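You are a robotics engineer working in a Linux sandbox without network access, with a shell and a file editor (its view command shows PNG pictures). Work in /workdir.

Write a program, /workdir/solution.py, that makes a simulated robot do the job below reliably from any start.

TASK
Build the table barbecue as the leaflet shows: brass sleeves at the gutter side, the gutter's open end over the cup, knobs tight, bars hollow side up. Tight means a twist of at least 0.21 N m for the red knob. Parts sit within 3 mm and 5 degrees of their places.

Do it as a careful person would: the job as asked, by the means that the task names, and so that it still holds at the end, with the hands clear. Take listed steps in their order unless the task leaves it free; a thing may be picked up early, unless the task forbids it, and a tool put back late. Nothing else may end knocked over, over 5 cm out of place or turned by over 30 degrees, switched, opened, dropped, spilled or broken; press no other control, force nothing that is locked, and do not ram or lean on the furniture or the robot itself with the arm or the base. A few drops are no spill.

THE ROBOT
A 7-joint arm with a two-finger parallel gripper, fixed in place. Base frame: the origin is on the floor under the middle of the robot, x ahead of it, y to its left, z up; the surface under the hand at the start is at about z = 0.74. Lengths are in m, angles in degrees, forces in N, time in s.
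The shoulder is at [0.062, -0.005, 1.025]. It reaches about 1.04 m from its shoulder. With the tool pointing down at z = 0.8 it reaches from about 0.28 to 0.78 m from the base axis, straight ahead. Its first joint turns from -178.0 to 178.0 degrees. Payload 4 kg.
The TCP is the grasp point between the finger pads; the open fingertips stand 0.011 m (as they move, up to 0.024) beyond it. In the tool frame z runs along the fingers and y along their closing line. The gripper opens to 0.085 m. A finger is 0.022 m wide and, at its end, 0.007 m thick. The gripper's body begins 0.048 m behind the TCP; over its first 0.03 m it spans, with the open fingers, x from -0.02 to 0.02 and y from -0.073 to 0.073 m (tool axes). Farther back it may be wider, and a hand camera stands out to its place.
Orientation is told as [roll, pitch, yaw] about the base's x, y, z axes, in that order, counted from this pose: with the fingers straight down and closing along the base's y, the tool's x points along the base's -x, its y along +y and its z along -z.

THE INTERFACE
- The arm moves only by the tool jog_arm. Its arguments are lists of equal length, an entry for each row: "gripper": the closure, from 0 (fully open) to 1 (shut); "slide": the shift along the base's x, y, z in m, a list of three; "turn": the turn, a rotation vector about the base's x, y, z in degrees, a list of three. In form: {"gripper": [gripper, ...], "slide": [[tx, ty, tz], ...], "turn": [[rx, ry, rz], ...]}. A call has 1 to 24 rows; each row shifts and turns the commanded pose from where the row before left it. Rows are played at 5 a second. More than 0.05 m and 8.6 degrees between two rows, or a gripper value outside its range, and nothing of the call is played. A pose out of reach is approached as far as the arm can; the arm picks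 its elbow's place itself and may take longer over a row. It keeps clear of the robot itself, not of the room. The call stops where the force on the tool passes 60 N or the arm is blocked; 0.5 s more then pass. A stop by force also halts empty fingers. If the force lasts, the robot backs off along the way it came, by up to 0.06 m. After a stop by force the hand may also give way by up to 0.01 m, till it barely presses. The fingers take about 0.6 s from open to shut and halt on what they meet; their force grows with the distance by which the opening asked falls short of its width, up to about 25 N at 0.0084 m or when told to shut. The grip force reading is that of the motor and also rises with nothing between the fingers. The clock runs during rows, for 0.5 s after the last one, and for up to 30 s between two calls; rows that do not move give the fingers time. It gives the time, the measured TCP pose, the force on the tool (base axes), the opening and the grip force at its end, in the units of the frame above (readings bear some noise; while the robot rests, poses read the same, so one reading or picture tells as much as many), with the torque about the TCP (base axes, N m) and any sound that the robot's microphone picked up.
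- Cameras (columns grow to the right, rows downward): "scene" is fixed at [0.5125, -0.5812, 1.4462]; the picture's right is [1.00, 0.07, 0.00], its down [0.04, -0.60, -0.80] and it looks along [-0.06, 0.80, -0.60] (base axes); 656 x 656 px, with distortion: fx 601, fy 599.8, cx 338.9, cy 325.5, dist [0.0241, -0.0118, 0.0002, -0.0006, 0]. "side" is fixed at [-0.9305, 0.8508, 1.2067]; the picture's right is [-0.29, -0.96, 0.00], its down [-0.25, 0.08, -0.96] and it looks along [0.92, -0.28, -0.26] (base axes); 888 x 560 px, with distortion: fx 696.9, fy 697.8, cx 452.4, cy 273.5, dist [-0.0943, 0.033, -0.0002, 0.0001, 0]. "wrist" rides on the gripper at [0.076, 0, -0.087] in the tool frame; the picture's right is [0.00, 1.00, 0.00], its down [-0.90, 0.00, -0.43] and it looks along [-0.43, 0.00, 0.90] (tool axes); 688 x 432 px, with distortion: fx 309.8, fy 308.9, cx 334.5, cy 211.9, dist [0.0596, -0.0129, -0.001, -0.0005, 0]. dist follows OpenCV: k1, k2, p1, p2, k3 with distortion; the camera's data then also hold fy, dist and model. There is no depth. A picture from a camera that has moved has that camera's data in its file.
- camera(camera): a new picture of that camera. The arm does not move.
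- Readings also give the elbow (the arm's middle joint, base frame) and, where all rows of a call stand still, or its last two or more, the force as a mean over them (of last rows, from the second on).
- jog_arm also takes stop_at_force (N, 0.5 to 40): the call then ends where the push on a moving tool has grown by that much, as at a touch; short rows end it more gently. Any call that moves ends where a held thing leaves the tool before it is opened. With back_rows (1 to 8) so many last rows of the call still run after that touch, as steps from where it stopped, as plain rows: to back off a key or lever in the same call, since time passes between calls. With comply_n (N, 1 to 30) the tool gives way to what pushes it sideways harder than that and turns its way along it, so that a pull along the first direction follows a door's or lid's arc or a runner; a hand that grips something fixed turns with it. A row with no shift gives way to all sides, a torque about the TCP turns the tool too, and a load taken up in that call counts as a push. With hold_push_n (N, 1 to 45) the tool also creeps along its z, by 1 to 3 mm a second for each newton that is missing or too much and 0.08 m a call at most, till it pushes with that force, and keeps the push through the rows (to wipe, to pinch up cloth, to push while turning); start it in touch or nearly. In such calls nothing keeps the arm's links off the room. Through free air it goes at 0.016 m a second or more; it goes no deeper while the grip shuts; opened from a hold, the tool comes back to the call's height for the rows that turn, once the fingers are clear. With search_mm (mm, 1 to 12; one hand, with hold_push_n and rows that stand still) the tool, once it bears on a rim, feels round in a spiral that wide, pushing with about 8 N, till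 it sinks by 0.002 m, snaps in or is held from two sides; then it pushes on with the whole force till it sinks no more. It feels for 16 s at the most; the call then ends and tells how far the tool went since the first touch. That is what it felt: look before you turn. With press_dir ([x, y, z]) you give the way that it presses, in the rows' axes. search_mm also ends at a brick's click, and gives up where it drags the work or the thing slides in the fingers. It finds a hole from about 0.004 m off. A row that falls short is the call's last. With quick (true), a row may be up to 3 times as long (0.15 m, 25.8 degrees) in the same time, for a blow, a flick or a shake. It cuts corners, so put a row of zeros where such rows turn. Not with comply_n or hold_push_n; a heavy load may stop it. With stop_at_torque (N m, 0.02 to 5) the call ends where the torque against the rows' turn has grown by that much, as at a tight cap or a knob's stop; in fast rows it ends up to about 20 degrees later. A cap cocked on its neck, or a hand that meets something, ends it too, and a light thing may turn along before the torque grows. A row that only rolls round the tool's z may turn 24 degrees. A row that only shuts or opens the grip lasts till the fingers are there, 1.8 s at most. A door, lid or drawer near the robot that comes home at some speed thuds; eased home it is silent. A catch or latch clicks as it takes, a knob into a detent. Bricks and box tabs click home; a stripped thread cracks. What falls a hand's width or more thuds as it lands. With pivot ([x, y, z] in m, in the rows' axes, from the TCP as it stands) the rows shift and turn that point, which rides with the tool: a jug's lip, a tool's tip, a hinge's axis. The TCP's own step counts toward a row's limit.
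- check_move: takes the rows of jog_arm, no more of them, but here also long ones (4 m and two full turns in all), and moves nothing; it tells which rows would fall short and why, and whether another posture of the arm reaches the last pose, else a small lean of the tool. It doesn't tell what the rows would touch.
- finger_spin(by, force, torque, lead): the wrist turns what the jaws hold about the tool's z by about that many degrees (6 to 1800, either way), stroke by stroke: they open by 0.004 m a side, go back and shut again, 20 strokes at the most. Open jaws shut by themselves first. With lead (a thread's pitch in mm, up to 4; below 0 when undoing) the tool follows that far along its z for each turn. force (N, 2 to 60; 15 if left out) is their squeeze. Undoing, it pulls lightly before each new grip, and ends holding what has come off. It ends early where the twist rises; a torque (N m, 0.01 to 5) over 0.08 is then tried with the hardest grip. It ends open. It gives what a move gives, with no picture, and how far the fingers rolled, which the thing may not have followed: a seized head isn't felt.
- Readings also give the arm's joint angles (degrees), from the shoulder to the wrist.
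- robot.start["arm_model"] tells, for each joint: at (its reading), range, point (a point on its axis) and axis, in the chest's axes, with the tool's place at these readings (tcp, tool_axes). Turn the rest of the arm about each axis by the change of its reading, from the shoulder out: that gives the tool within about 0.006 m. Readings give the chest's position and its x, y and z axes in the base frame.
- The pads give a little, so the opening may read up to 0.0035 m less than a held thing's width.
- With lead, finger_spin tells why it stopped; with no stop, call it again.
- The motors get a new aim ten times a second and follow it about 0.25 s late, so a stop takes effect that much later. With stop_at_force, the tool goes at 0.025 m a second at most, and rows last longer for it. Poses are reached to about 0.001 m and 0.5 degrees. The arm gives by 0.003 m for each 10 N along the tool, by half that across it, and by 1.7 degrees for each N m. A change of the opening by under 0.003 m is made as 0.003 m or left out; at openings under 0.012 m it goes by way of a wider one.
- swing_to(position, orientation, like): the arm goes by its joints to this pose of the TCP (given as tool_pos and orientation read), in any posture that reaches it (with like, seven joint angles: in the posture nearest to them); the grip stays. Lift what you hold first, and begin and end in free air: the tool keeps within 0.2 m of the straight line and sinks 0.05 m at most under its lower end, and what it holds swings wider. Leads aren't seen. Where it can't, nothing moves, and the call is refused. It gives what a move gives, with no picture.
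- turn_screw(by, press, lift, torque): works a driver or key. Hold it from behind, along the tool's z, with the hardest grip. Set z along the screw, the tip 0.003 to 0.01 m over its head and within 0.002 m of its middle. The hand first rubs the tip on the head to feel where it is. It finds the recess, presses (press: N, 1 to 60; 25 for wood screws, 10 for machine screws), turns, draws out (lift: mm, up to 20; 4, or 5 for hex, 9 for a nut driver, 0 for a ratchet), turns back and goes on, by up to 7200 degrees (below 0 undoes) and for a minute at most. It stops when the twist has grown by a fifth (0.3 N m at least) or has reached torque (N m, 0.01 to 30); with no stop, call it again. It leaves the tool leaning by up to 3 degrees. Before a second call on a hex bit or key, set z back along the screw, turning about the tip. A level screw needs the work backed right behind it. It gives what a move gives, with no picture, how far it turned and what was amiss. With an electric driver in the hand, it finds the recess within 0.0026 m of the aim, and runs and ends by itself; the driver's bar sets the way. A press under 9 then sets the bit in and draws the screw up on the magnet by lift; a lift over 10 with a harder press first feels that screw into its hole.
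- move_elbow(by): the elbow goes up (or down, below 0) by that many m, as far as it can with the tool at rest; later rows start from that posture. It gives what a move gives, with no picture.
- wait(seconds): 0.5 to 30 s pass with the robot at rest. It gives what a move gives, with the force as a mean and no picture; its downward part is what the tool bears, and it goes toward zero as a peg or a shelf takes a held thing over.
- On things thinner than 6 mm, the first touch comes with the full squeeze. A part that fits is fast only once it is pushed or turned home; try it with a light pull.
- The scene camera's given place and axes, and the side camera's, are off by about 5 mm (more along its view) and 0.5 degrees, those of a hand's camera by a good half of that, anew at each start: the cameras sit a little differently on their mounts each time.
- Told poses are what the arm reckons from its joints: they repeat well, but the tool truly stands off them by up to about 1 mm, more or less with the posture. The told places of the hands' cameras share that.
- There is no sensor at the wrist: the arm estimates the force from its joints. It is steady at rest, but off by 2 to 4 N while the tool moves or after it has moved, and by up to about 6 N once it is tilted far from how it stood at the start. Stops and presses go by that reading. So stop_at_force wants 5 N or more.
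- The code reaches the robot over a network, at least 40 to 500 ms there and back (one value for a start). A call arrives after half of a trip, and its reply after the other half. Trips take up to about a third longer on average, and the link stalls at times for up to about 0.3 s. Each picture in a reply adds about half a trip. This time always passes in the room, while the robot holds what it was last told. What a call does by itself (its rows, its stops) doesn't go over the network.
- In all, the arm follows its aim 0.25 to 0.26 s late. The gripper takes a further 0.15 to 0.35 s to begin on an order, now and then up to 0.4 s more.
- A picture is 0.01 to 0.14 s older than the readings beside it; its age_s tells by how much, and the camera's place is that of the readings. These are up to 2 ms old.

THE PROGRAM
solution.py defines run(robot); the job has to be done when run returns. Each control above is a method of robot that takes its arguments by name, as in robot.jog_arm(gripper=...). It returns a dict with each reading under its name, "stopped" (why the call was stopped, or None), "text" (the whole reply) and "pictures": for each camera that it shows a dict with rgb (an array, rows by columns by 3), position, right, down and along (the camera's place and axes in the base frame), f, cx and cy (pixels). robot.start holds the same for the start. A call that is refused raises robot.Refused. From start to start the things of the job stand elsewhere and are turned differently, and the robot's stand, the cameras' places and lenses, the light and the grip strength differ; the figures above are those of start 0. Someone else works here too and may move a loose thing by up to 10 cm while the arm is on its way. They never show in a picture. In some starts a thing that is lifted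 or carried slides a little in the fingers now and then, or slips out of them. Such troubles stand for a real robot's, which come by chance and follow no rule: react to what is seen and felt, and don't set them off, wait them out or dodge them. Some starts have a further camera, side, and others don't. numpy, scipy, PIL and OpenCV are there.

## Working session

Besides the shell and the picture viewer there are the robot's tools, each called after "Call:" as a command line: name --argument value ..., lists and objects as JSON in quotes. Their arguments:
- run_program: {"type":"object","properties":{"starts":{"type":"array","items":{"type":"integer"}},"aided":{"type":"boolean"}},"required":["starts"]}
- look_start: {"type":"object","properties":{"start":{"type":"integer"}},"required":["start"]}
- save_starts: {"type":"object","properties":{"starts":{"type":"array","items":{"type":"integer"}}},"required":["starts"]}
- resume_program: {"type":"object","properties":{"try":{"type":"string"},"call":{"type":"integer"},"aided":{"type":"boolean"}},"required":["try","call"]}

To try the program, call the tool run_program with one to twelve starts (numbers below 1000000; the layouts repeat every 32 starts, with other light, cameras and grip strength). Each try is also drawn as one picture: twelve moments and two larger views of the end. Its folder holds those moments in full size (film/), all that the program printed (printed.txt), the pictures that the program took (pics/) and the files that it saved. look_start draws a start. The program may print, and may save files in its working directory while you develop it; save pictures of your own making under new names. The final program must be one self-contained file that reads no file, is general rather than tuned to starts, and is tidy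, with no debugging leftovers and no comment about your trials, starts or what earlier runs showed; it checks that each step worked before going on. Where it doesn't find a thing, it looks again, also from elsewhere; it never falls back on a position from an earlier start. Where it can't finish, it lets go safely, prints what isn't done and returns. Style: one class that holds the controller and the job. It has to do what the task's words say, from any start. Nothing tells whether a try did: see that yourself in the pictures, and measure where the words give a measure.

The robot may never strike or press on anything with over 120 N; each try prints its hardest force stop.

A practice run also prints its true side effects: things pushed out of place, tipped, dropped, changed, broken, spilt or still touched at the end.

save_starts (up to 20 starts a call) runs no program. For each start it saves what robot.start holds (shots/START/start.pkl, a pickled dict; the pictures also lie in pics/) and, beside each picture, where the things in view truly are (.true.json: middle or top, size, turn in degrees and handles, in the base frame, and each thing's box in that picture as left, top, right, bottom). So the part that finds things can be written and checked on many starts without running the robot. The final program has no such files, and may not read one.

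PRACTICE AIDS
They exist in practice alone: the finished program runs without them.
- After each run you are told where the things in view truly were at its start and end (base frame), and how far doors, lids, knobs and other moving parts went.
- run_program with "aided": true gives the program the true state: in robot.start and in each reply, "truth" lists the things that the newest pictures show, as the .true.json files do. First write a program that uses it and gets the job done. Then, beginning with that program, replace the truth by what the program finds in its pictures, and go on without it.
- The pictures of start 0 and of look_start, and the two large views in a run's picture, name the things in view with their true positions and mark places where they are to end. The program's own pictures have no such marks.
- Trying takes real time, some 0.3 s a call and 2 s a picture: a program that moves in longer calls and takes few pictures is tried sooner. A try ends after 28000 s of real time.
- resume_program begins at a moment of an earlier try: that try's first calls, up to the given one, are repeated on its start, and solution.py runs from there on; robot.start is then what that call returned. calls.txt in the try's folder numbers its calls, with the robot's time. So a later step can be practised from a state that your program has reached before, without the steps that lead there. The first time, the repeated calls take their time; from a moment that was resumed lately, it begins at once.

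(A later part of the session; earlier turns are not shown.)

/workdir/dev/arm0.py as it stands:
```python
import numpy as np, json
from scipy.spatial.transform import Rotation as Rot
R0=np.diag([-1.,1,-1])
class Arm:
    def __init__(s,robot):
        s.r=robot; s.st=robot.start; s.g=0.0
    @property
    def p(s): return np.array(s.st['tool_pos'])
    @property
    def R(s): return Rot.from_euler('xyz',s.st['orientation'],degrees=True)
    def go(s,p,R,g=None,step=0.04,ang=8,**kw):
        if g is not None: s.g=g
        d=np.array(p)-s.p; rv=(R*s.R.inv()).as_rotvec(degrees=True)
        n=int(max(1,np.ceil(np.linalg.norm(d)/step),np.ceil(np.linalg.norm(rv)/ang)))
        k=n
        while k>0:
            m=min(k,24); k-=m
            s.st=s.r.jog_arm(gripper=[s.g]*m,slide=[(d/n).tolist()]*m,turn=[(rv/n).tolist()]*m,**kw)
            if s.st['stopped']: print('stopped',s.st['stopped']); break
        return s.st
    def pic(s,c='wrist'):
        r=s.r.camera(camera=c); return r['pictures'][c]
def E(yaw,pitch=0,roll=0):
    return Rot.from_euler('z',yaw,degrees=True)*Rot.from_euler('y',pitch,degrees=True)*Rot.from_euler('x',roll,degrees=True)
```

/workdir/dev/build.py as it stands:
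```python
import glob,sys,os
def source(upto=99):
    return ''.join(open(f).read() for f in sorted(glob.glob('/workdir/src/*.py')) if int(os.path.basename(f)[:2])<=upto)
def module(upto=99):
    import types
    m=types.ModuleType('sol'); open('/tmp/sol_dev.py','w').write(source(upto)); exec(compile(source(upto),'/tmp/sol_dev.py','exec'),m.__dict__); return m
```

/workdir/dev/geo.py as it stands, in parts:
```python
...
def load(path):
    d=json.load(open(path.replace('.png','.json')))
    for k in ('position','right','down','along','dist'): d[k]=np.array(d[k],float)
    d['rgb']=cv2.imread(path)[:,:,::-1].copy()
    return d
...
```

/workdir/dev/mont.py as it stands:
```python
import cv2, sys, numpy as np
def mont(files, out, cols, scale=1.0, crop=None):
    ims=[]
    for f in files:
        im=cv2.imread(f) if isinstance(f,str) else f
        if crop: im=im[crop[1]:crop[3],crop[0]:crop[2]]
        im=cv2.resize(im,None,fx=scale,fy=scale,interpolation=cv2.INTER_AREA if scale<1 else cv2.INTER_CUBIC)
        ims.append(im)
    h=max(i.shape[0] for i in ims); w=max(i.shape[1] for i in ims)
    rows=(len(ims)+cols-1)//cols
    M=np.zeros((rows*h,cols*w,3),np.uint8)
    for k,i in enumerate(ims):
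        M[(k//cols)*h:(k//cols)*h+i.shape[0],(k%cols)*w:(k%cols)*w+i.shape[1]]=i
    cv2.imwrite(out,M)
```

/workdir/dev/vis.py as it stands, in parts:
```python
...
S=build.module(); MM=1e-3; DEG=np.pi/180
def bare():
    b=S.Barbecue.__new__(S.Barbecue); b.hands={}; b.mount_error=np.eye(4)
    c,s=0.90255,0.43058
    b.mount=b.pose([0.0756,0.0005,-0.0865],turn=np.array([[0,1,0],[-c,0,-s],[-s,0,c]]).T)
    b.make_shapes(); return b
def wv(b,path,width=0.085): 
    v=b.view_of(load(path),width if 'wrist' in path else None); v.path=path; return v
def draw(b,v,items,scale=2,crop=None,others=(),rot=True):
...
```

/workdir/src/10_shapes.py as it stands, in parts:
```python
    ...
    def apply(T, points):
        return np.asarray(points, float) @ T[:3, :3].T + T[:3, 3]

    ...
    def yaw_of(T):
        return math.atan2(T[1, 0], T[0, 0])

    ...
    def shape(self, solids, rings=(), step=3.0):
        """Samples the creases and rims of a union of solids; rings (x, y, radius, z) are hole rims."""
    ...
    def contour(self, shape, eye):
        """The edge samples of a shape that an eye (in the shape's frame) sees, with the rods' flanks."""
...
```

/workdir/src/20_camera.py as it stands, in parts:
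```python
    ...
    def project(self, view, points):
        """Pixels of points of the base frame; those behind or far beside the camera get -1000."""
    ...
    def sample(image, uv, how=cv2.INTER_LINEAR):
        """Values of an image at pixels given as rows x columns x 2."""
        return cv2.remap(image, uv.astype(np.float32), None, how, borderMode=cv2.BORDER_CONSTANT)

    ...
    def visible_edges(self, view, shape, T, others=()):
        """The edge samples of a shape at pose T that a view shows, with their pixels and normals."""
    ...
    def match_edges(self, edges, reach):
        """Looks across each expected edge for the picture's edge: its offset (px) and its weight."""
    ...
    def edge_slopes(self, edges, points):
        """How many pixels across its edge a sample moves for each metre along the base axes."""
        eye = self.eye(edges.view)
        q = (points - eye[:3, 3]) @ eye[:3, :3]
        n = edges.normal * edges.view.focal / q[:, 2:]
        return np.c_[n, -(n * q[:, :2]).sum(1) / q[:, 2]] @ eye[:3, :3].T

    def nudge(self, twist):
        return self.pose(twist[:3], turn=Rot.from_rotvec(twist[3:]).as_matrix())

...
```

View /workdir/v/a.png

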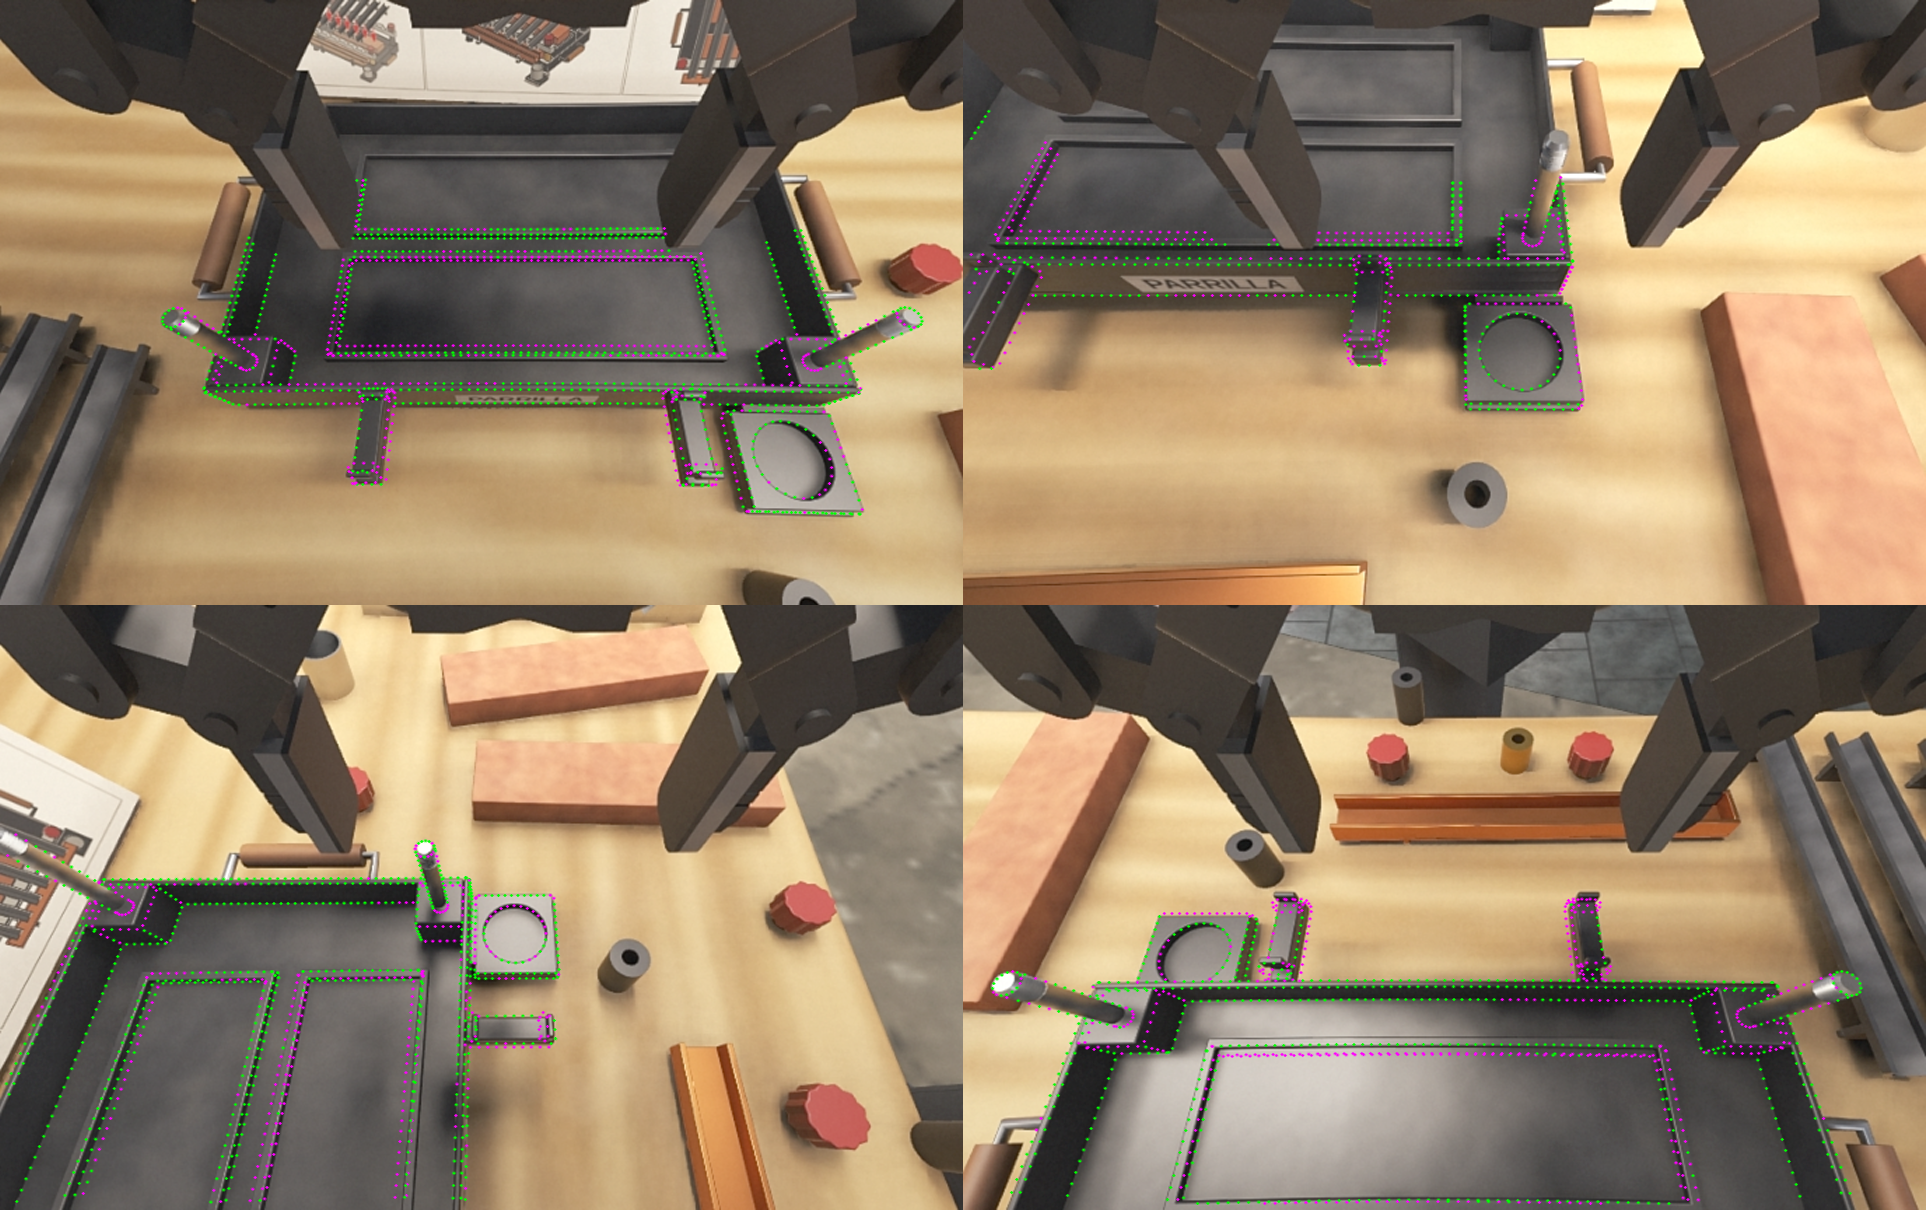

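```bash
cd /workdir; cat >> dev/vis.py <<'E'
def around(b,v,P,r):
    uv=b.project(v,np.array([P]))[0]; return [max(0,int(uv[0]-r)),max(0,int(uv[1]-r)),int(uv[0]+r),int(uv[1]+r)]
def ortho(b,v,T,x0,x1,y0,y1,z,s=0.25,axis=2):
    X,Y=np.meshgrid(np.arange(x0,x1,s),np.arange(y1,y0,-s))
    P=np.insert(np.stack([X,Y],-1),axis,z,axis=2)*MM
    uv=b.project(v,b.apply(T,P))
    im=b.sample(cv2.imread(v.path),uv,cv2.INTER_LANCZOS4)
    im=(255*(im/255.)**0.7).astype(np.uint8)
    for x in range(int(np.ceil(x0/10))*10,int(x1),10):
        u=int(round((x-x0)/s)); cv2.line(im,(u,0),(u,8),(0,255,255)); cv2.putText(im,str(x),(u-10,20),0,0.35,(0,255,255))
        for y in range(int(np.ceil(y0/10))*10,int(y1),10): cv2.circle(im,(u,int(round((y1-y)/s))),1,(0,255,255),-1)
    for y in range(int(np.ceil(y0/10))*10,int(y1),10):
        u=int(round((y1-y)/s)); cv2.putText(im,str(y),(2,u+4),0,0.35,(0,255,255))
    return im
f5=sorted(glob.glob('/workdir/runs/005_start0/pics/*wrist.png')); f4=sorted(glob.glob('/workdir/runs/004_start0/pics/*wrist.png'))
E
cat > dev/t2.py <<'E'
from vis import *
b=bare(); T,b.mount_error=pickle.load(open('v/cal0.pkl','rb'))
ims=[]
ims.append(ortho(b,wv(b,f5[25]),T,-145,-85,20,70,-75,0.14,0))
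ims.append(ortho(b,wv(b,f5[25]),T,-145,-85,20,70,65,0.14,0))
ims.append(ortho(b,wv(b,f5[37]),T,40,100,-145,-85,50,0.14))
ims.append(ortho(b,wv(b,f5[37]),T,100,160,-150,-90,15,0.14))
ims.append(ortho(b,wv(b,f4[14]),T,105,165,40,105,-80,0.14,1))
ims.append(ortho(b,wv(b,f4[5]),T,105,165,45,115,80,0.14,1))
ims.append(ortho(b,wv(b,f5[27]),T,-150,-90,-10,50,107,0.14,0))
ims.append(ortho(b,wv(b,f4[14]),T,100,160,-15,45,-144,0.14,1))
mont(ims,'v/a.png',4)
E
python3 dev/t2.py
```

```text
(no output)
```

View /workdir/v/a.png

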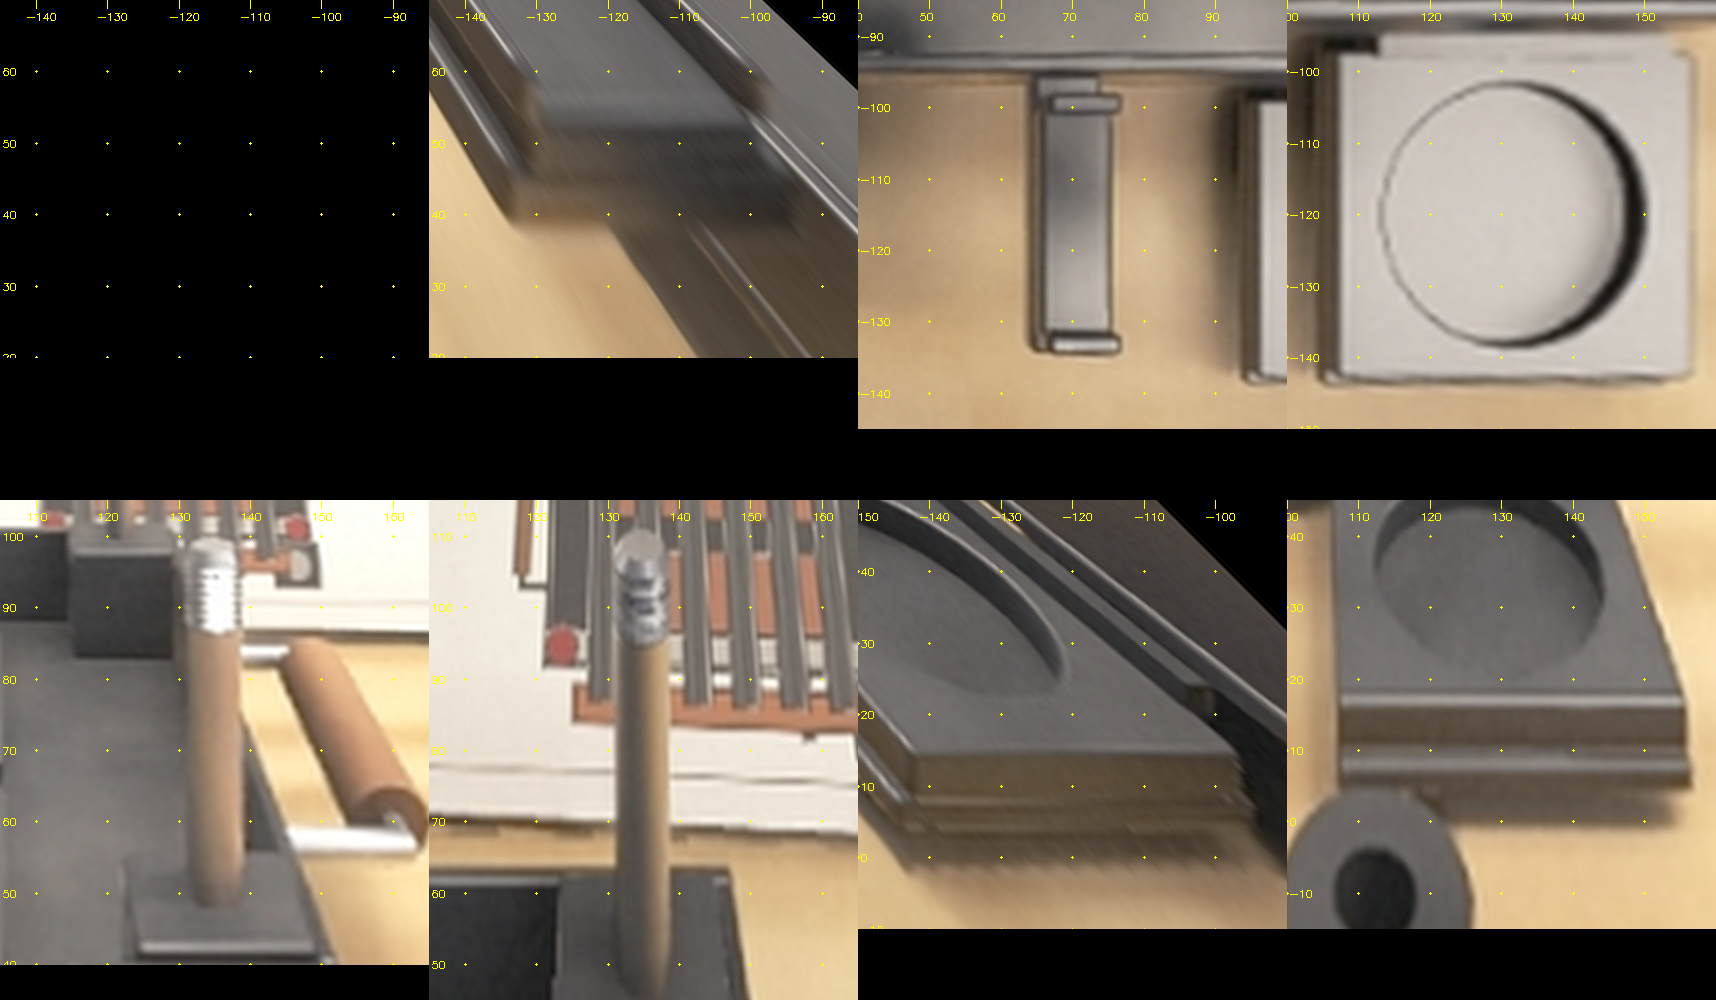

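```bash
cd /workdir; cat > dev/pfit.py <<'E'
from vis import *
from scipy.spatial import cKDTree
def pfit(b,make,P,inst,fixed=(),reaches=(3,2.5,2,1.5,1.5),mount=False,prior=2.0):
    """inst: list of [T,views,free]"""
    keys=[k for k in P if k not in fixed]; n=len(keys); P0=dict(P)
    for reach in reaches:
        sh=make(S.Obj(**P)); shs=[make(S.Obj(**{**P,k:P[k]+1e-3})) for k in keys]
        N=n+6*len(inst)+6; rows=[]
        for ii,(T,views,free) in enumerate(inst):
            for v in views:
                e=b.match_edges(b.visible_edges(v,sh,T),reach)
                if len(e.uv)<3: continue
                pts=b.apply(T,e.local); sl=b.edge_slopes(e,pts); eye=b.eye(v); J=np.zeros((len(pts),N))
                le=b.apply(np.linalg.inv(T),eye[:3,3])
                for j,s2 in enumerate(shs):
                    q=b.contour(S.Obj(**{**vars(s2),'solids':[]}),le)[0]; d,i=cKDTree(q).query(e.local)
                    J[:,j]=((q[i]-e.local)@T[:3,:3].T*sl).sum(1)/1e-3*(d<1e-5)
                J[:,n+6*ii:n+6*ii+6]=np.c_[sl@T[:3,:3],np.cross(pts-T[:3,3],sl)@T[:3,:3]]
                if v.tool is not None: J[:,-6:]=np.c_[-sl@eye[:3,:3],-np.cross(pts-eye[:3,3],sl)@eye[:3,:3]]
                rows.append((J,e.offset,e.weight))
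        J,r,w=[np.concatenate(x) for x in zip(*rows)]
        sp=np.r_[np.full(n,prior),np.concatenate([np.maximum(i[2],1e-7) for i in inst]),S.MOUNT_SPREAD if mount else np.full(6,1e-7)]
        x=np.zeros(N)
        for it in range(6):
            ww=w/(1+((r-J@x)/(0.4*reach))**2)**2; H=J.T@(J*ww[:,None])+np.diag(sp**-2.); x=np.linalg.solve(H,J.T@(ww*r))
        for j,k in enumerate(keys): P[k]+=x[j]
        for ii,i in enumerate(inst): i[0]=i[0]@b.nudge(x[n+6*ii:n+6*ii+6])
        if mount: b.mount_error=b.mount_error@b.nudge(x[-6:])
    sd=np.sqrt(np.diag(np.linalg.inv(H)))
    print(' '.join('%s=%.2f(%.2f)'%(k,P[k],s) for k,s in zip(keys,sd)))
    k=w>0.3; print('inlier',np.mean(np.abs(r[k])<0.7),'found',k.mean(),'med',np.median(np.abs(r[k])))
    for i in inst: print(np.round(i[0][:3,3],4),round(b.yaw_of(i[0])/DEG,2))
    if mount: print(b.mount_error[:3,3]/MM,Rot.from_matrix(b.mount_error[:3,:3]).as_rotvec(degrees=True))
    return make(S.Obj(**P))
E
cat > dev/t3.py <<'E'
from pfit import *
b=bare(); T,b.mount_error=pickle.load(open('v/cal0.pkl','rb'))
views=[wv(b,f) for f in f4[1:]+[f5[i] for i in (1,14,19,20,24,25,26,27,35,36,37,38,39,40,41,42)]]
P=dict(X=150,Y=95,w=3,zb=20,zf=24,zt=47,bx=123,by=68,bz=46,px=135,py=80,pr=3.8,zp0=97,zp1=107,fx=101,fw=4,fz=28,a0=9,a1=66,c0=-70,c1=-12,
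 k0=65,k1=75,ky=-134,kz0=38,kz1=46,kz2=52,kz3=58,l0=-132,l1=-129.5,l2=-102,l3=-99.5,qx0=107,qx1=155,qy0=-143,qy1=-97,qz=15,qz1=9,qz0=5,qy2=-145,cx=131,cy=-120,cr=18.5)
def make(p):
    box,rod=b.box,b.rod
    B=[box(-p.X,p.X,-p.Y,p.Y,p.zb,p.zf)]
    for s in (-1,1):
        B+=[box(-p.X,p.X,(p.Y-p.w)*s,p.Y*s,p.zf,p.zt),box((p.X-p.w)*s,p.X*s,-p.Y,p.Y,p.zf,p.zt)]
        for t in (-1,1):
            B+=[box(p.bx*s,(p.X-p.w)*s,p.by*t,(p.Y-p.w)*t,p.zf,p.bz),rod(p.px*s,p.py*t,p.pr,p.bz,p.zp0 if t<0 else p.zp1)]
        for y0,y1 in ((p.a0,p.a1),(p.c0,p.c1)):
            B+=[box(p.fx*s,(p.fx+p.fw)*s,y0-p.fw,y1+p.fw,p.zf,p.fz)]
            B+=[box(-p.fx,p.fx,*((y0-p.fw,y0) if s<0 else (y1,y1+p.fw)),p.zf,p.fz)]
        B+=[box(p.k0*s,p.k1*s,p.ky,-p.Y,p.kz0,p.kz1),box(p.k0*s,p.k1*s,p.l0,p.l3,p.kz1,p.kz2),box(p.k0*s,p.k1*s,p.l0,p.l1,p.kz2,p.kz3),box(p.k0*s,p.k1*s,p.l2,p.l3,p.kz2,p.kz3)]
    B+=[box(p.qx0,p.qx1,p.qy0,p.qy1,p.qz1,p.qz),box(p.qx0,p.qx1,p.qy2,-95,p.qz0,p.qz1)]
    return b.shape(B,[(p.cx,p.cy,p.cr,p.qz)],4.0)
inst=[[T,views,[.01,.01,0,0,0,.05]]]
sh=pfit(b,make,P,inst,mount=True,reaches=(3,3,2,2,1.5,1.5))
pickle.dump((inst[0][0],b.mount_error),open('v/cal1.pkl','wb'))
mont([draw(b,views[i],[(sh,inst[0][0])],2,(100,0,600,330)) for i in (7,24)],'v/a.png',2)
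E
time python3 dev/t3.py
```

```text
X=149.70(0.03) Y=94.67(0.02) w=2.66(0.03) zb=20.51(0.09) zf=25.40(0.08) zt=48.26(0.07) bx=123.04(0.05) by=68.15(0.05) bz=50.58(0.10) px=135.07(0.04) py=80.03(0.04) pr=3.80(0.03) zp0=98.06(0.17) zp1=108.47(0.21) fx=101.52(0.03) fw=3.71(0.03) fz=29.84(0.08) a0=9.95(0.04) a1=65.05(0.05) c0=-70.09(0.04) c1=-11.21(0.03) k0=65.27(0.04) k1=74.85(0.04) ky=-134.74(0.09) kz0=41.20(0.13) kz1=48.24(0.16) kz2=55.31(0.11) kz3=60.94(0.15) l0=-131.52(0.09) l1=-131.30(0.10) l2=-101.44(0.11) l3=-100.34(0.12) qx0=107.39(0.08) qx1=157.02(0.10) qy0=-141.98(0.08) qy1=-96.58(0.13) qz=15.94(0.13) qz1=8.90(0.19) qz0=5.27(0.21) qy2=-145.20(0.08) cx=131.64(0.10) cy=-119.95(0.09) cr=18.87(0.06)
inlier 0.762351841624538 found 0.8806210250654695 med 0.33850342135672673
[0.4957 0.4953 0.74  ] -45.03
[ 3.49010187  3.05090025 -1.44677902] [0.05887475 0.14048121 0.13735014]
real	0m56.652s
user	0m55.253s
sys	0m2.312s
```

View /workdir/v/a.png

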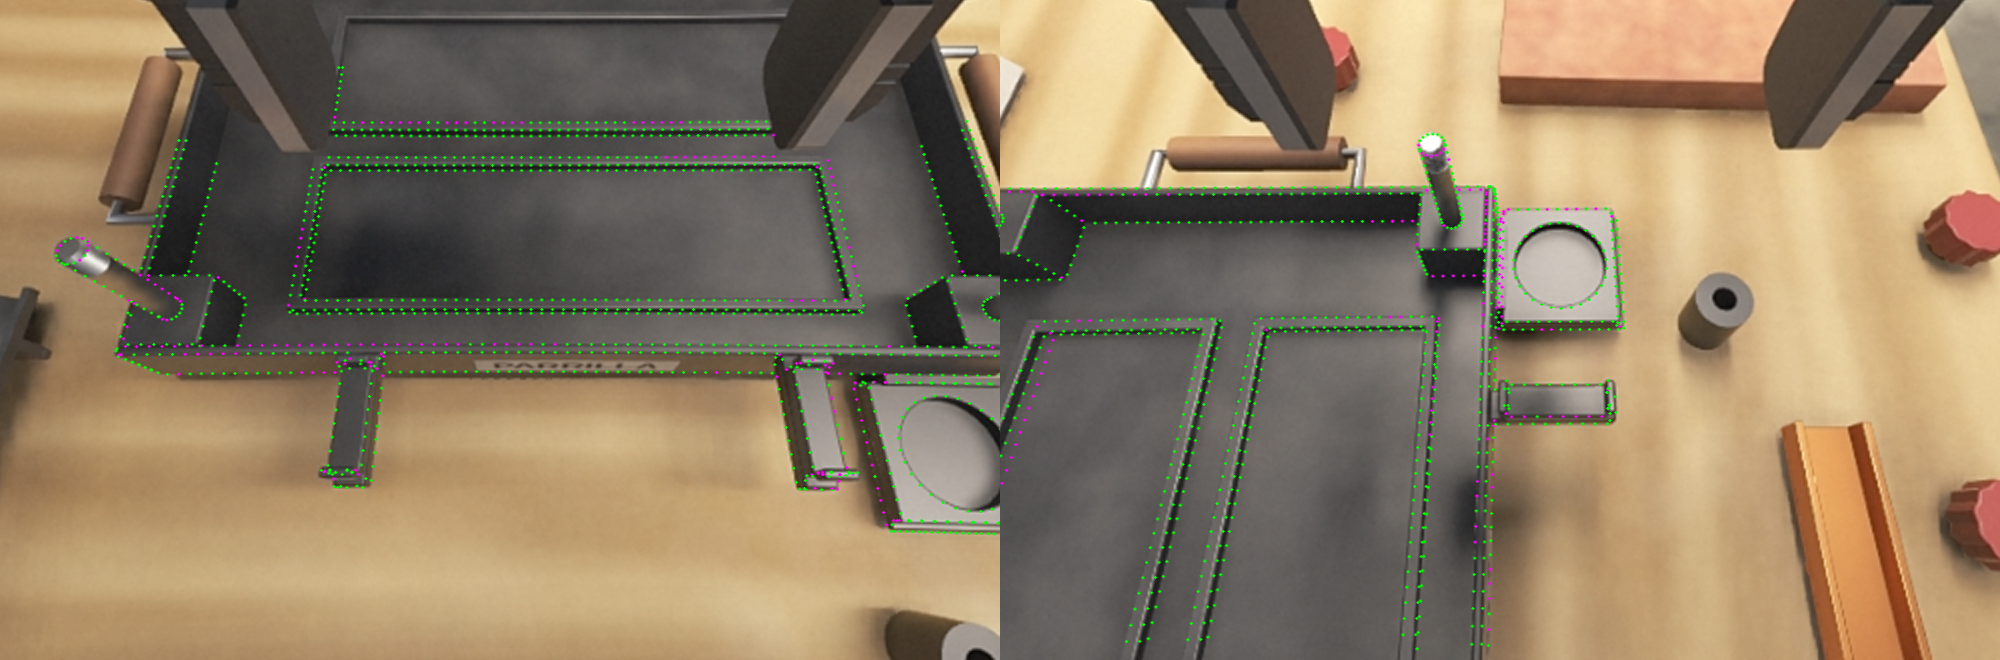

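```bash
cd /workdir; cat > dev/reach.py <<'E'
from geo import *
for s in range(32):
    th=json.load(open(f'shots/{s}/pics/000_scene.true.json'))['things']
    d=pickle.load(open(f'shots/{s}/start.pkl','rb'))
    sh=np.array(d['arm_model']['point'][0][:2])
    out=[]
    for t in th:
        c=np.array(t['centre'][:2])-sh; r=np.linalg.norm(c)
        if r>0.69 or r<0.3:
            a=np.radians(t['yaw']+(90 if t['name']=='grill bar' else 0)); u=np.array([np.cos(a),np.sin(a)]); L=max(t['size'])/2
            ne=min(np.linalg.norm(c+u*L),np.linalg.norm(c-u*L))
            out.append('%s %.2f/%.2f'%(t['name'].split()[-1][:4],r,ne))
    bars=[t for t in th if t['name']=='grill bar']; gap=[]
    for i,a in enumerate(bars):
        g=1
        for j,c in enumerate(bars):
            if i!=j:
                y=np.radians(c['yaw']); g=min(g,abs(np.dot(np.subtract(a['centre'],c['centre'])[:2],[np.cos(y),np.sin(y)]))-0.024)
        gap.append(int(g*1000))
    print(s,np.round(sh,3),', '.join(out),min(gap))
E
python3 dev/reach.py; python3 -c "
import pickle,numpy as np
for s in (0,5,9):
  m=pickle.load(open(f'/workdir/shots/{s}/start.pkl','rb'))['arm_model']; p=np.array(m['point']+[m['tcp']]); print(np.linalg.norm(p[3]-p[1]),np.linalg.norm(p[5]-p[3]),np.linalg.norm(p[7]-p[5]))"
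```

```text
0 [0.06 0.  ] cup 0.75/0.73, rail 0.71/0.64, bar 0.72/0.65, bar 0.78/0.71 20
1 [0.06 0.  ] cup 0.71/0.71 22
2 [0.06 0.  ] cup 0.81/0.79, rail 0.70/0.57, rail 0.73/0.65, bar 0.72/0.65, bar 0.77/0.73 23
3 [0.06 0.  ] cup 0.83/0.83, rail 0.73/0.62, rail 0.91/0.80, bar 0.69/0.63 21
4 [0.06 0.  ] cup 0.76/0.75, rail 0.73/0.63 19
5 [0.06 0.  ] slee 0.28/0.27, slee 0.29/0.28, bar 0.77/0.71 23
6 [0.06 0.  ] bar 0.76/0.71 24
7 [0.06 0.  ] cup 0.75/0.73, rail 0.70/0.58, rail 0.84/0.69, bar 0.75/0.64 19
8 [0.06 0.  ] cup 0.70/0.68, rail 0.75/0.62, bar 0.71/0.63, bar 0.75/0.67, bar 0.82/0.76 21
9 [0.06 0.  ] cup 0.73/0.72, rail 0.75/0.74, slee 0.24/0.23, slee 0.28/0.27, rail 0.69/0.61, slee 0.25/0.25 20
10 [0.06 0.  ] cup 0.80/0.79, rail 0.79/0.64, bar 0.78/0.70 21
11 [0.06 0.  ] cup 0.77/0.75, rail 0.76/0.63, bar 0.70/0.61, bar 0.69/0.61, bar 0.79/0.71 21
12 [0.06 0.  ] cup 0.82/0.81, rail 0.70/0.59, rail 0.75/0.69 19
13 [0.06 0.  ] cup 0.91/0.89, rail 0.72/0.61, rail 0.78/0.66, bar 0.75/0.68 21
14 [0.06 0.  ] cup 0.75/0.74, slee 0.27/0.27, rail 0.70/0.63 20
15 [0.06 0.  ] cup 0.74/0.73, rail 0.79/0.66, rail 0.69/0.58, bar 0.72/0.63, bar 0.77/0.68 21
16 [0.06 0.  ] cup 0.77/0.76, rail 0.71/0.61, rail 0.79/0.68, bar 0.69/0.61, bar 0.76/0.67 23
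17 [0.06 0.  ] cup 0.77/0.76, rail 0.73/0.62, rail 0.81/0.78 21
18 [0.06 0.  ] cup 0.80/0.78, rail 0.72/0.62, rail 0.76/0.64, bar 0.73/0.69 19
19 [0.06 0.  ] bar 0.70/0.63, bar 0.79/0.69 17
20 [0.06 0.  ] cup 0.73/0.72, rail 0.77/0.70, bar 0.70/0.61 19
21 [0.06 0.  ] cup 0.70/0.69, rail 0.81/0.68, bar 0.70/0.60 19
22 [0.06 0.  ] cup 0.86/0.86, rail 0.70/0.59, rail 0.81/0.68 20
23 [0.06 0.  ] fire 0.74/0.69, slee 0.29/0.29, slee 0.29/0.28 21
24 [0.06 0.  ] cup 0.76/0.75, rail 0.74/0.66, rail 0.83/0.73 25
25 [0.06 0.  ] cup 0.83/0.81, rail 0.72/0.61, rail 0.81/0.72, bar 0.77/0.71 19
26 [0.06 0.  ] cup 0.78/0.76, rail 0.70/0.59, rail 0.84/0.71, bar 0.71/0.61, bar 0.76/0.67 21
27 [0.06 0.  ] cup 0.77/0.76, rail 0.69/0.60, rail 0.84/0.83 22
28 [0.06 0.  ] cup 0.70/0.70, rail 0.73/0.59, bar 0.70/0.62 14
29 [0.06 0.  ] rail 0.69/0.56, rail 0.71/0.59, bar 0.73/0.64 17
30 [0.06 0.  ] rail 0.71/0.60, slee 0.28/0.27, bar 0.69/0.59 20
31 [0.06 0.  ] cup 0.73/0.73, rail 0.74/0.61, rail 0.81/0.73, bar 0.71/0.62, bar 0.82/0.74 17
0.42076469671302036 0.3143814721003768 0.30950003231017603
0.420794843124295 0.3144626686905776 0.30950027463638863
0.42089167252394055 0.31441032107740996 0.3095002100160838
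```

```bash
cd /workdir; cat dev/arm0.py > solution.py; cat >> solution.py <<'E'
def run(robot):
    a=Arm(robot)
    c=np.array([0.4957,0.4953,0]); f=np.array([.707,.707,0]); l=np.array([-.707,.707,0]); z=np.array([0,0,1.])
    BL=np.array([0.4822,0.7287,0.7419]);BR=np.array([0.7651,0.4180,0.7433]);TL=np.array([0.586,0.8194,1.0041])
    n=np.array([-0.6556,-0.5948,0.4652]); up=(TL-BL)/0.297
    k=[0]
    def pic(tag):
        k[0]+=1; r=robot.camera(camera='wrist'); print('pic',k[0],tag,r['tool_pos'],r['orientation'],r['gripper_width'],r['gripper_force']); return r
    def at(p,R,tag=''):
        a.go(p,R); pic(tag)
    def cam(p,R,tag=''):
        at(p-R.apply(R0@np.array([0.076,0,-0.087])),R,tag)
    def look(t,d,yaw,pitch,tag=''):
        R=E(yaw,pitch); al=R.apply(R0@np.array([-0.3,0,0.954]))
        cam(np.array(t)-d*al,R,tag)
    def row(d=(0,0,0),t=(0,0,0),n=1,**kw):
        r=a.st=robot.jog_arm(gripper=[a.g]*n,slide=[list(d)]*n,turn=[list(t)]*n,**kw)
        print(' row',d,t,n,kw,r['time'],r['tool_pos'],r['orientation'],r['force'],r['gripper_width'],r['gripper_force'],r['stopped']); return r
    a.go(c-0.1*f+1.0*z,E(30))
    a.go(c+1.0*z,E(42,-40))
    for u,v,N in ((0.83,0.16,3),(0.47,0.16,1)):
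        t=BL+u*(BR-BL)+v*(TL-BL)
        for i in range(N):
            cam(t+0.14*n+(0.02+0.0013*i)*up+0.004*(i-1)*l,E(42,-38),'leaf')
    a.go(c-0.1*f+1.0*z,E(30))
    b=np.array([0.216,0.524,0.75])
    a.go(b+0.2*z-0.05*l,E(-225))
    a.go(b+0.2*z-0.05*l,E(-225))
    look(b+0.08*f,0.19,-225,-22,'bar side')
    look(b-0.08*f,0.19,-225,-22,'bar side')
    a.go(b+0.2*z,E(-225))
    a.go(np.array([0.6,0.28,0.9]),E(-135))
    print('hold'); print(a.st['tool_pos'],a.st['orientation'])
    for i in range(3): row()
    for i in range(4): row((0.0003,0,0))
    for i in range(4): row((-0.0003,0,0))
    for i in range(4): row(t=(0,0,0.1))
    for i in range(3): row(t=(0,0,-0.1))
    for i in range(3): row(t=(0.1,0,0))
    row(n=3)
    for g in (0.2,0.35,0.5,0.6,0.7,0.75,0.8,1.0):
        a.g=g; row(); pic('grip %.2f'%g)
    a.go(np.array([0.6,0.28,0.78]),E(-135)); row(n=3)
    r=row((0,0,-0.002),n=15,stop_at_force=6); print(r['text']); row(n=3); row((0,0,0.001),n=1);row((0,0,0.001),n=1);row((0,0,0.001),n=1);row((0,0,0.001),n=1); row((0,0,0.01),n=2)
    for g in (0.7,0.5,0.25,0.0):
        a.g=g; a.go(np.array([0.6,0.28,0.775]),E(-135)); row(n=3); row((0,0,-0.002),n=18,stop_at_force=6); row(n=3); row((0,0,0.01),n=2)
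    r=robot.check_move(gripper=[0],slide=[[0.4,0,0]],turn=[[0,0,0]]); print(r)
E
```

```text
(no output)
```

Call:
run_program --starts '[0]'

```text
start 0: the program crashed; ended at 7 s after 4 calls; force stops 0; side effects: none; picture: runs/006_start0/film.png
truly, at the start (base frame, m): firebrick middle [0.531, 0.184, 0.751], turned 42.0 degrees; firebrick middle [0.628, 0.124, 0.751], turned 54.0 degrees; fat cup middle [0.767, 0.257, 0.757], turned 20.0 degrees; fat gutter middle [0.304, 0.382, 0.75], turned -45.0 degrees; notched rail middle [0.773, 0.02, 0.748], turned -125.0 degrees; short brass sleeve middle [0.165, 0.404, 0.751], turned 41.0 degrees; short brass sleeve middle [0.267, 0.338, 0.751], turned 5.0 degrees; notched rail middle [0.716, 0.076, 0.748], turned 42.0 degrees; long black sleeve middle [0.288, 0.25, 0.756], turned -8.0 degrees; long black sleeve middle [0.447, 0.29, 0.756], turned -81.0 degrees; grill bar middle [0.216, 0.524, 0.751], turned -45.0 degrees; grill bar middle [0.198, 0.569, 0.751], turned -46.0 degrees; grill bar middle [0.167, 0.61, 0.751], turned -48.0 degrees; grill bar middle [0.119, 0.638, 0.751], turned -43.0 degrees; grill bar middle [0.103, 0.719, 0.751], turned -53.0 degrees; grill bar middle [0.041, 0.784, 0.751], turned 134.0 degrees
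truly, at the end (base frame, m): firebrick middle [0.531, 0.184, 0.751], turned 42.0 degrees; firebrick middle [0.628, 0.124, 0.751], turned 54.0 degrees; fat cup middle [0.767, 0.257, 0.757], turned 20.0 degrees; fat gutter middle [0.304, 0.382, 0.75], turned -45.0 degrees; notched rail middle [0.773, 0.02, 0.748], turned -125.0 degrees; short brass sleeve middle [0.165, 0.404, 0.751], turned 41.0 degrees; short brass sleeve middle [0.267, 0.338, 0.751], turned 5.0 degrees; notched rail middle [0.716, 0.076, 0.748], turned 42.0 degrees; long black sleeve middle [0.288, 0.25, 0.756], turned -8.0 degrees; long black sleeve middle [0.447, 0.29, 0.756], turned -81.0 degrees; grill bar middle [0.216, 0.524, 0.751], turned -45.0 degrees; grill bar middle [0.198, 0.569, 0.751], turned -46.0 degrees; grill bar middle [0.167, 0.61, 0.751], turned -48.0 degrees; grill bar middle [0.119, 0.638, 0.751], turned -43.0 degrees; grill bar middle [0.103, 0.719, 0.751], turned -53.0 degrees; grill bar middle [0.041, 0.784, 0.751], turned 134.0 degrees
Traceback (most recent call last):
  File "solution.py", line 48, in run
    cam(t+0.14*n+(0.02+0.0013*i)*up+0.004*(i-1)*l,E(42,-38),'leaf')
    ~~~^^^^^^^^^^^^^^^^^^^^^^^^^^^^^^^^^^^^^^^^^^^^^^^^^^^^^^^^^^^^
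  File "solution.py", line 36, in cam
    at(p-R.apply(R0@np.array([0.076,0,-0.087])),R,tag)
    ~~^^^^^^^^^^^^^^^^^^^^^^^^^^^^^^^^^^^^^^^^^^^^^^^^
  File "solution.py", line 34, in at
    a.go(p,R); pic(tag)
               ~~~^^^^^
  File "solution.py", line 32, in pic
    k[0]+=1; r=robot.camera(camera='wrist'); print('pic',k[0],tag,r['tool_pos'],r['orientation'],r['gripper_width'],r['gripper_force']); return r
                                                                  ~^^^^^^^^^^^^
KeyError: 'tool_pos'
```

```bash
cd /workdir; cut -c1-260 runs/006_start0/printed.txt | grep -v chest
```

```text
Traceback (most recent call last):
  File "solution.py", line 48, in run
    cam(t+0.14*n+(0.02+0.0013*i)*up+0.004*(i-1)*l,E(42,-38),'leaf')
    ~~~^^^^^^^^^^^^^^^^^^^^^^^^^^^^^^^^^^^^^^^^^^^^^^^^^^^^^^^^^^^^
  File "solution.py", line 36, in cam
    at(p-R.apply(R0@np.array([0.076,0,-0.087])),R,tag)
    ~~^^^^^^^^^^^^^^^^^^^^^^^^^^^^^^^^^^^^^^^^^^^^^^^^
  File "solution.py", line 34, in at
    a.go(p,R); pic(tag)
               ~~~^^^^^
  File "solution.py", line 32, in pic
    k[0]+=1; r=robot.camera(camera='wrist'); print('pic',k[0],tag,r['tool_pos'],r['orientation'],r['gripper_width'],r['gripper_force']); return r
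                                                                  ~^^^^^^^^^^^^
KeyError: 'tool_pos'
```

```bash
cd /workdir; python3 - <<'E'
s=open('solution.py').read()
s=s.replace("print('pic',k[0],tag,r['tool_pos'],r['orientation'],r['gripper_width'],r['gripper_force']); return r","print('pic',k[0],tag,r['pictures']['wrist']['position'],list(r) if k[0]==1 else ''); return r")
open('solution.py','w').write(s)
E
```

```text
(no output)
```

Call:
run_program --starts '[0]'

```text
start 0: the program ran to its end; ended at 129 s after 87 calls; force stops 0; side effects: none; picture: runs/007_start0/film.png
truly, at the start (base frame, m): firebrick middle [0.531, 0.184, 0.751], turned 42.0 degrees; firebrick middle [0.628, 0.124, 0.751], turned 54.0 degrees; fat cup middle [0.767, 0.257, 0.757], turned 20.0 degrees; fat gutter middle [0.304, 0.382, 0.75], turned -45.0 degrees; notched rail middle [0.773, 0.02, 0.748], turned -125.0 degrees; short brass sleeve middle [0.165, 0.404, 0.751], turned 41.0 degrees; short brass sleeve middle [0.267, 0.338, 0.751], turned 5.0 degrees; notched rail middle [0.716, 0.076, 0.748], turned 42.0 degrees; long black sleeve middle [0.288, 0.25, 0.756], turned -8.0 degrees; long black sleeve middle [0.447, 0.29, 0.756], turned -81.0 degrees; grill bar middle [0.216, 0.524, 0.751], turned -45.0 degrees; grill bar middle [0.198, 0.569, 0.751], turned -46.0 degrees; grill bar middle [0.167, 0.61, 0.751], turned -48.0 degrees; grill bar middle [0.119, 0.638, 0.751], turned -43.0 degrees; grill bar middle [0.103, 0.719, 0.751], turned -53.0 degrees; grill bar middle [0.041, 0.784, 0.751], turned 134.0 degrees
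truly, at the end (base frame, m): firebrick middle [0.531, 0.184, 0.751], turned 42.0 degrees; firebrick middle [0.628, 0.124, 0.751], turned 54.0 degrees; fat cup middle [0.767, 0.257, 0.757], turned 20.0 degrees; fat gutter middle [0.304, 0.382, 0.75], turned -45.0 degrees; notched rail middle [0.773, 0.02, 0.748], turned -125.0 degrees; short brass sleeve middle [0.165, 0.404, 0.751], turned 41.0 degrees; short brass sleeve middle [0.267, 0.338, 0.751], turned 5.0 degrees; notched rail middle [0.716, 0.076, 0.748], turned 42.0 degrees; long black sleeve middle [0.288, 0.25, 0.756], turned -8.0 degrees; long black sleeve middle [0.447, 0.29, 0.756], turned -81.0 degrees; grill bar middle [0.216, 0.524, 0.751], turned -45.0 degrees; grill bar middle [0.198, 0.569, 0.751], turned -46.0 degrees; grill bar middle [0.167, 0.61, 0.751], turned -48.0 degrees; grill bar middle [0.119, 0.638, 0.751], turned -43.0 degrees; grill bar middle [0.103, 0.719, 0.751], turned -53.0 degrees; grill bar middle [0.041, 0.784, 0.751], turned 134.0 degrees
-12.9, 124.2] [-0.1, 0.0, -1.3] 0.0 19.8 None
 row (0, 0, 0) (0, 0, 0) 3 {} 89.4 [0.221, 0.4593, 0.886] [1.1, -12.9, 124.2] [-1.5, 0.7, -0.1] 0.026 0.1 None
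 row (0, 0, -0.002) (0, 0, 0) 18 {'stop_at_force': 6} 93.9 [0.2224, 0.4567, 0.8506] [1.9, -13.2, 123.1] [-0.8, 2.7, 0.5] 0.026 0.0 None
 row (0, 0, 0) (0, 0, 0) 3 {} 95.4 [0.2221, 0.4567, 0.8505] [1.9, -13.3, 123.1] [-0.8, 2.8, 0.5] 0.026 0.1 None
 row (0, 0, 0.01) (0, 0, 0) 2 {} 96.8 [0.2216, 0.4571, 0.871] [1.8, -13.2, 123.1] [-2.6, -0.6, -1.7] 0.026 0.0 None
 row (0, 0, 0) (0, 0, 0) 3 {} 100.0 [0.2233, 0.4563, 0.8701] [1.9, -13.3, 123.6] [-1.3, 0.8, -1.0] 0.0428 0.1 None
 row (0, 0, -0.002) (0, 0, 0) 18 {'stop_at_force': 6} 104.5 [0.2252, 0.4531, 0.8346] [2.2, -12.8, 122.6] [-0.8, 1.2, 0.4] 0.0428 0.0 None
 row (0, 0, 0) (0, 0, 0) 3 {} 106.0 [0.225, 0.4532, 0.8347] [2.2, -12.8, 122.6] [-0.8, 1.3, 0.5] 0.0428 0.0 None
 row (0, 0, 0.01) (0, 0, 0) 2 {} 107.5 [0.2246, 0.4525, 0.8549] [2.2, -12.7, 122.6] [0.6, 0.9, -2.0] 0.0428 0.1 None
 row (0, 0, 0) (0, 0, 0) 3 {} 110.2 [0.2261, 0.4523, 0.8544] [2.2, -12.7, 122.6] [-0.7, 1.6, -0.1] 0.064 0.0 None
 row (0, 0, -0.002) (0, 0, 0) 18 {'stop_at_force': 6} 114.7 [0.2277, 0.4493, 0.8197] [2.6, -12.5, 122.0] [0.2, -0.1, 0.4] 0.064 0.1 None
 row (0, 0, 0) (0, 0, 0) 3 {} 116.3 [0.2277, 0.4493, 0.8198] [2.6, -12.4, 122.0] [0.2, 0.1, 0.4] 0.064 0.0 None
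 row (0, 0, 0.01) (0, 0, 0) 2 {} 117.7 [0.2274, 0.4492, 0.8396] [2.6, -12.4, 122.0] [-0.5, 1.4, -2.6] 0.064 0.0 None
 row (0, 0, 0) (0, 0, 0) 3 {} 120.5 [0.2284, 0.4484, 0.8397] [2.6, -12.4, 122.5] [-0.7, 0.2, -1.4] 0.0848 0.1 None
 row (0, 0, -0.002) (0, 0, 0) 18 {'stop_at_force': 6} 125.0 [0.2296, 0.4455, 0.8043] [2.8, -12.0, 121.5] [-0.2, -0.4, -1.0] 0.0848 0.1 None
 row (0, 0, 0) (0, 0, 0) 3 {} 126.5 [0.2296, 0.4454, 0.8044] [2.8, -12.1, 121.4] [-0.2, -0.3, -0.9] 0.0848 0.1 None
 row (0, 0, 0.01) (0, 0, 0) 2 {} 127.8 [0.2298, 0.446, 0.8245] [2.8, -12.0, 121.5] [-0.7, 1.1, -0.1] 0.0848 0.1 None
{'stopped': None, 'text': 'would fall short: row 1 (row 1: joint 7 at its end (1 is at the shoulder); short by 0.397 m and 0.0 degrees; no clear posture reaches the last pose from here; it does with the tool turned by [8.0, -13.0, -3.0] degrees about the base axes)', 'would fall short': 'row 1 (row 1: joint 7 at its end (1 is at the shoulder); short by 0.397 m and 0.0 degrees; no clear posture reaches the last pose from here; it does with the tool turned by [8.0, -13.0, -3.0] degrees about the base axes)', 'pictures': {}}
```

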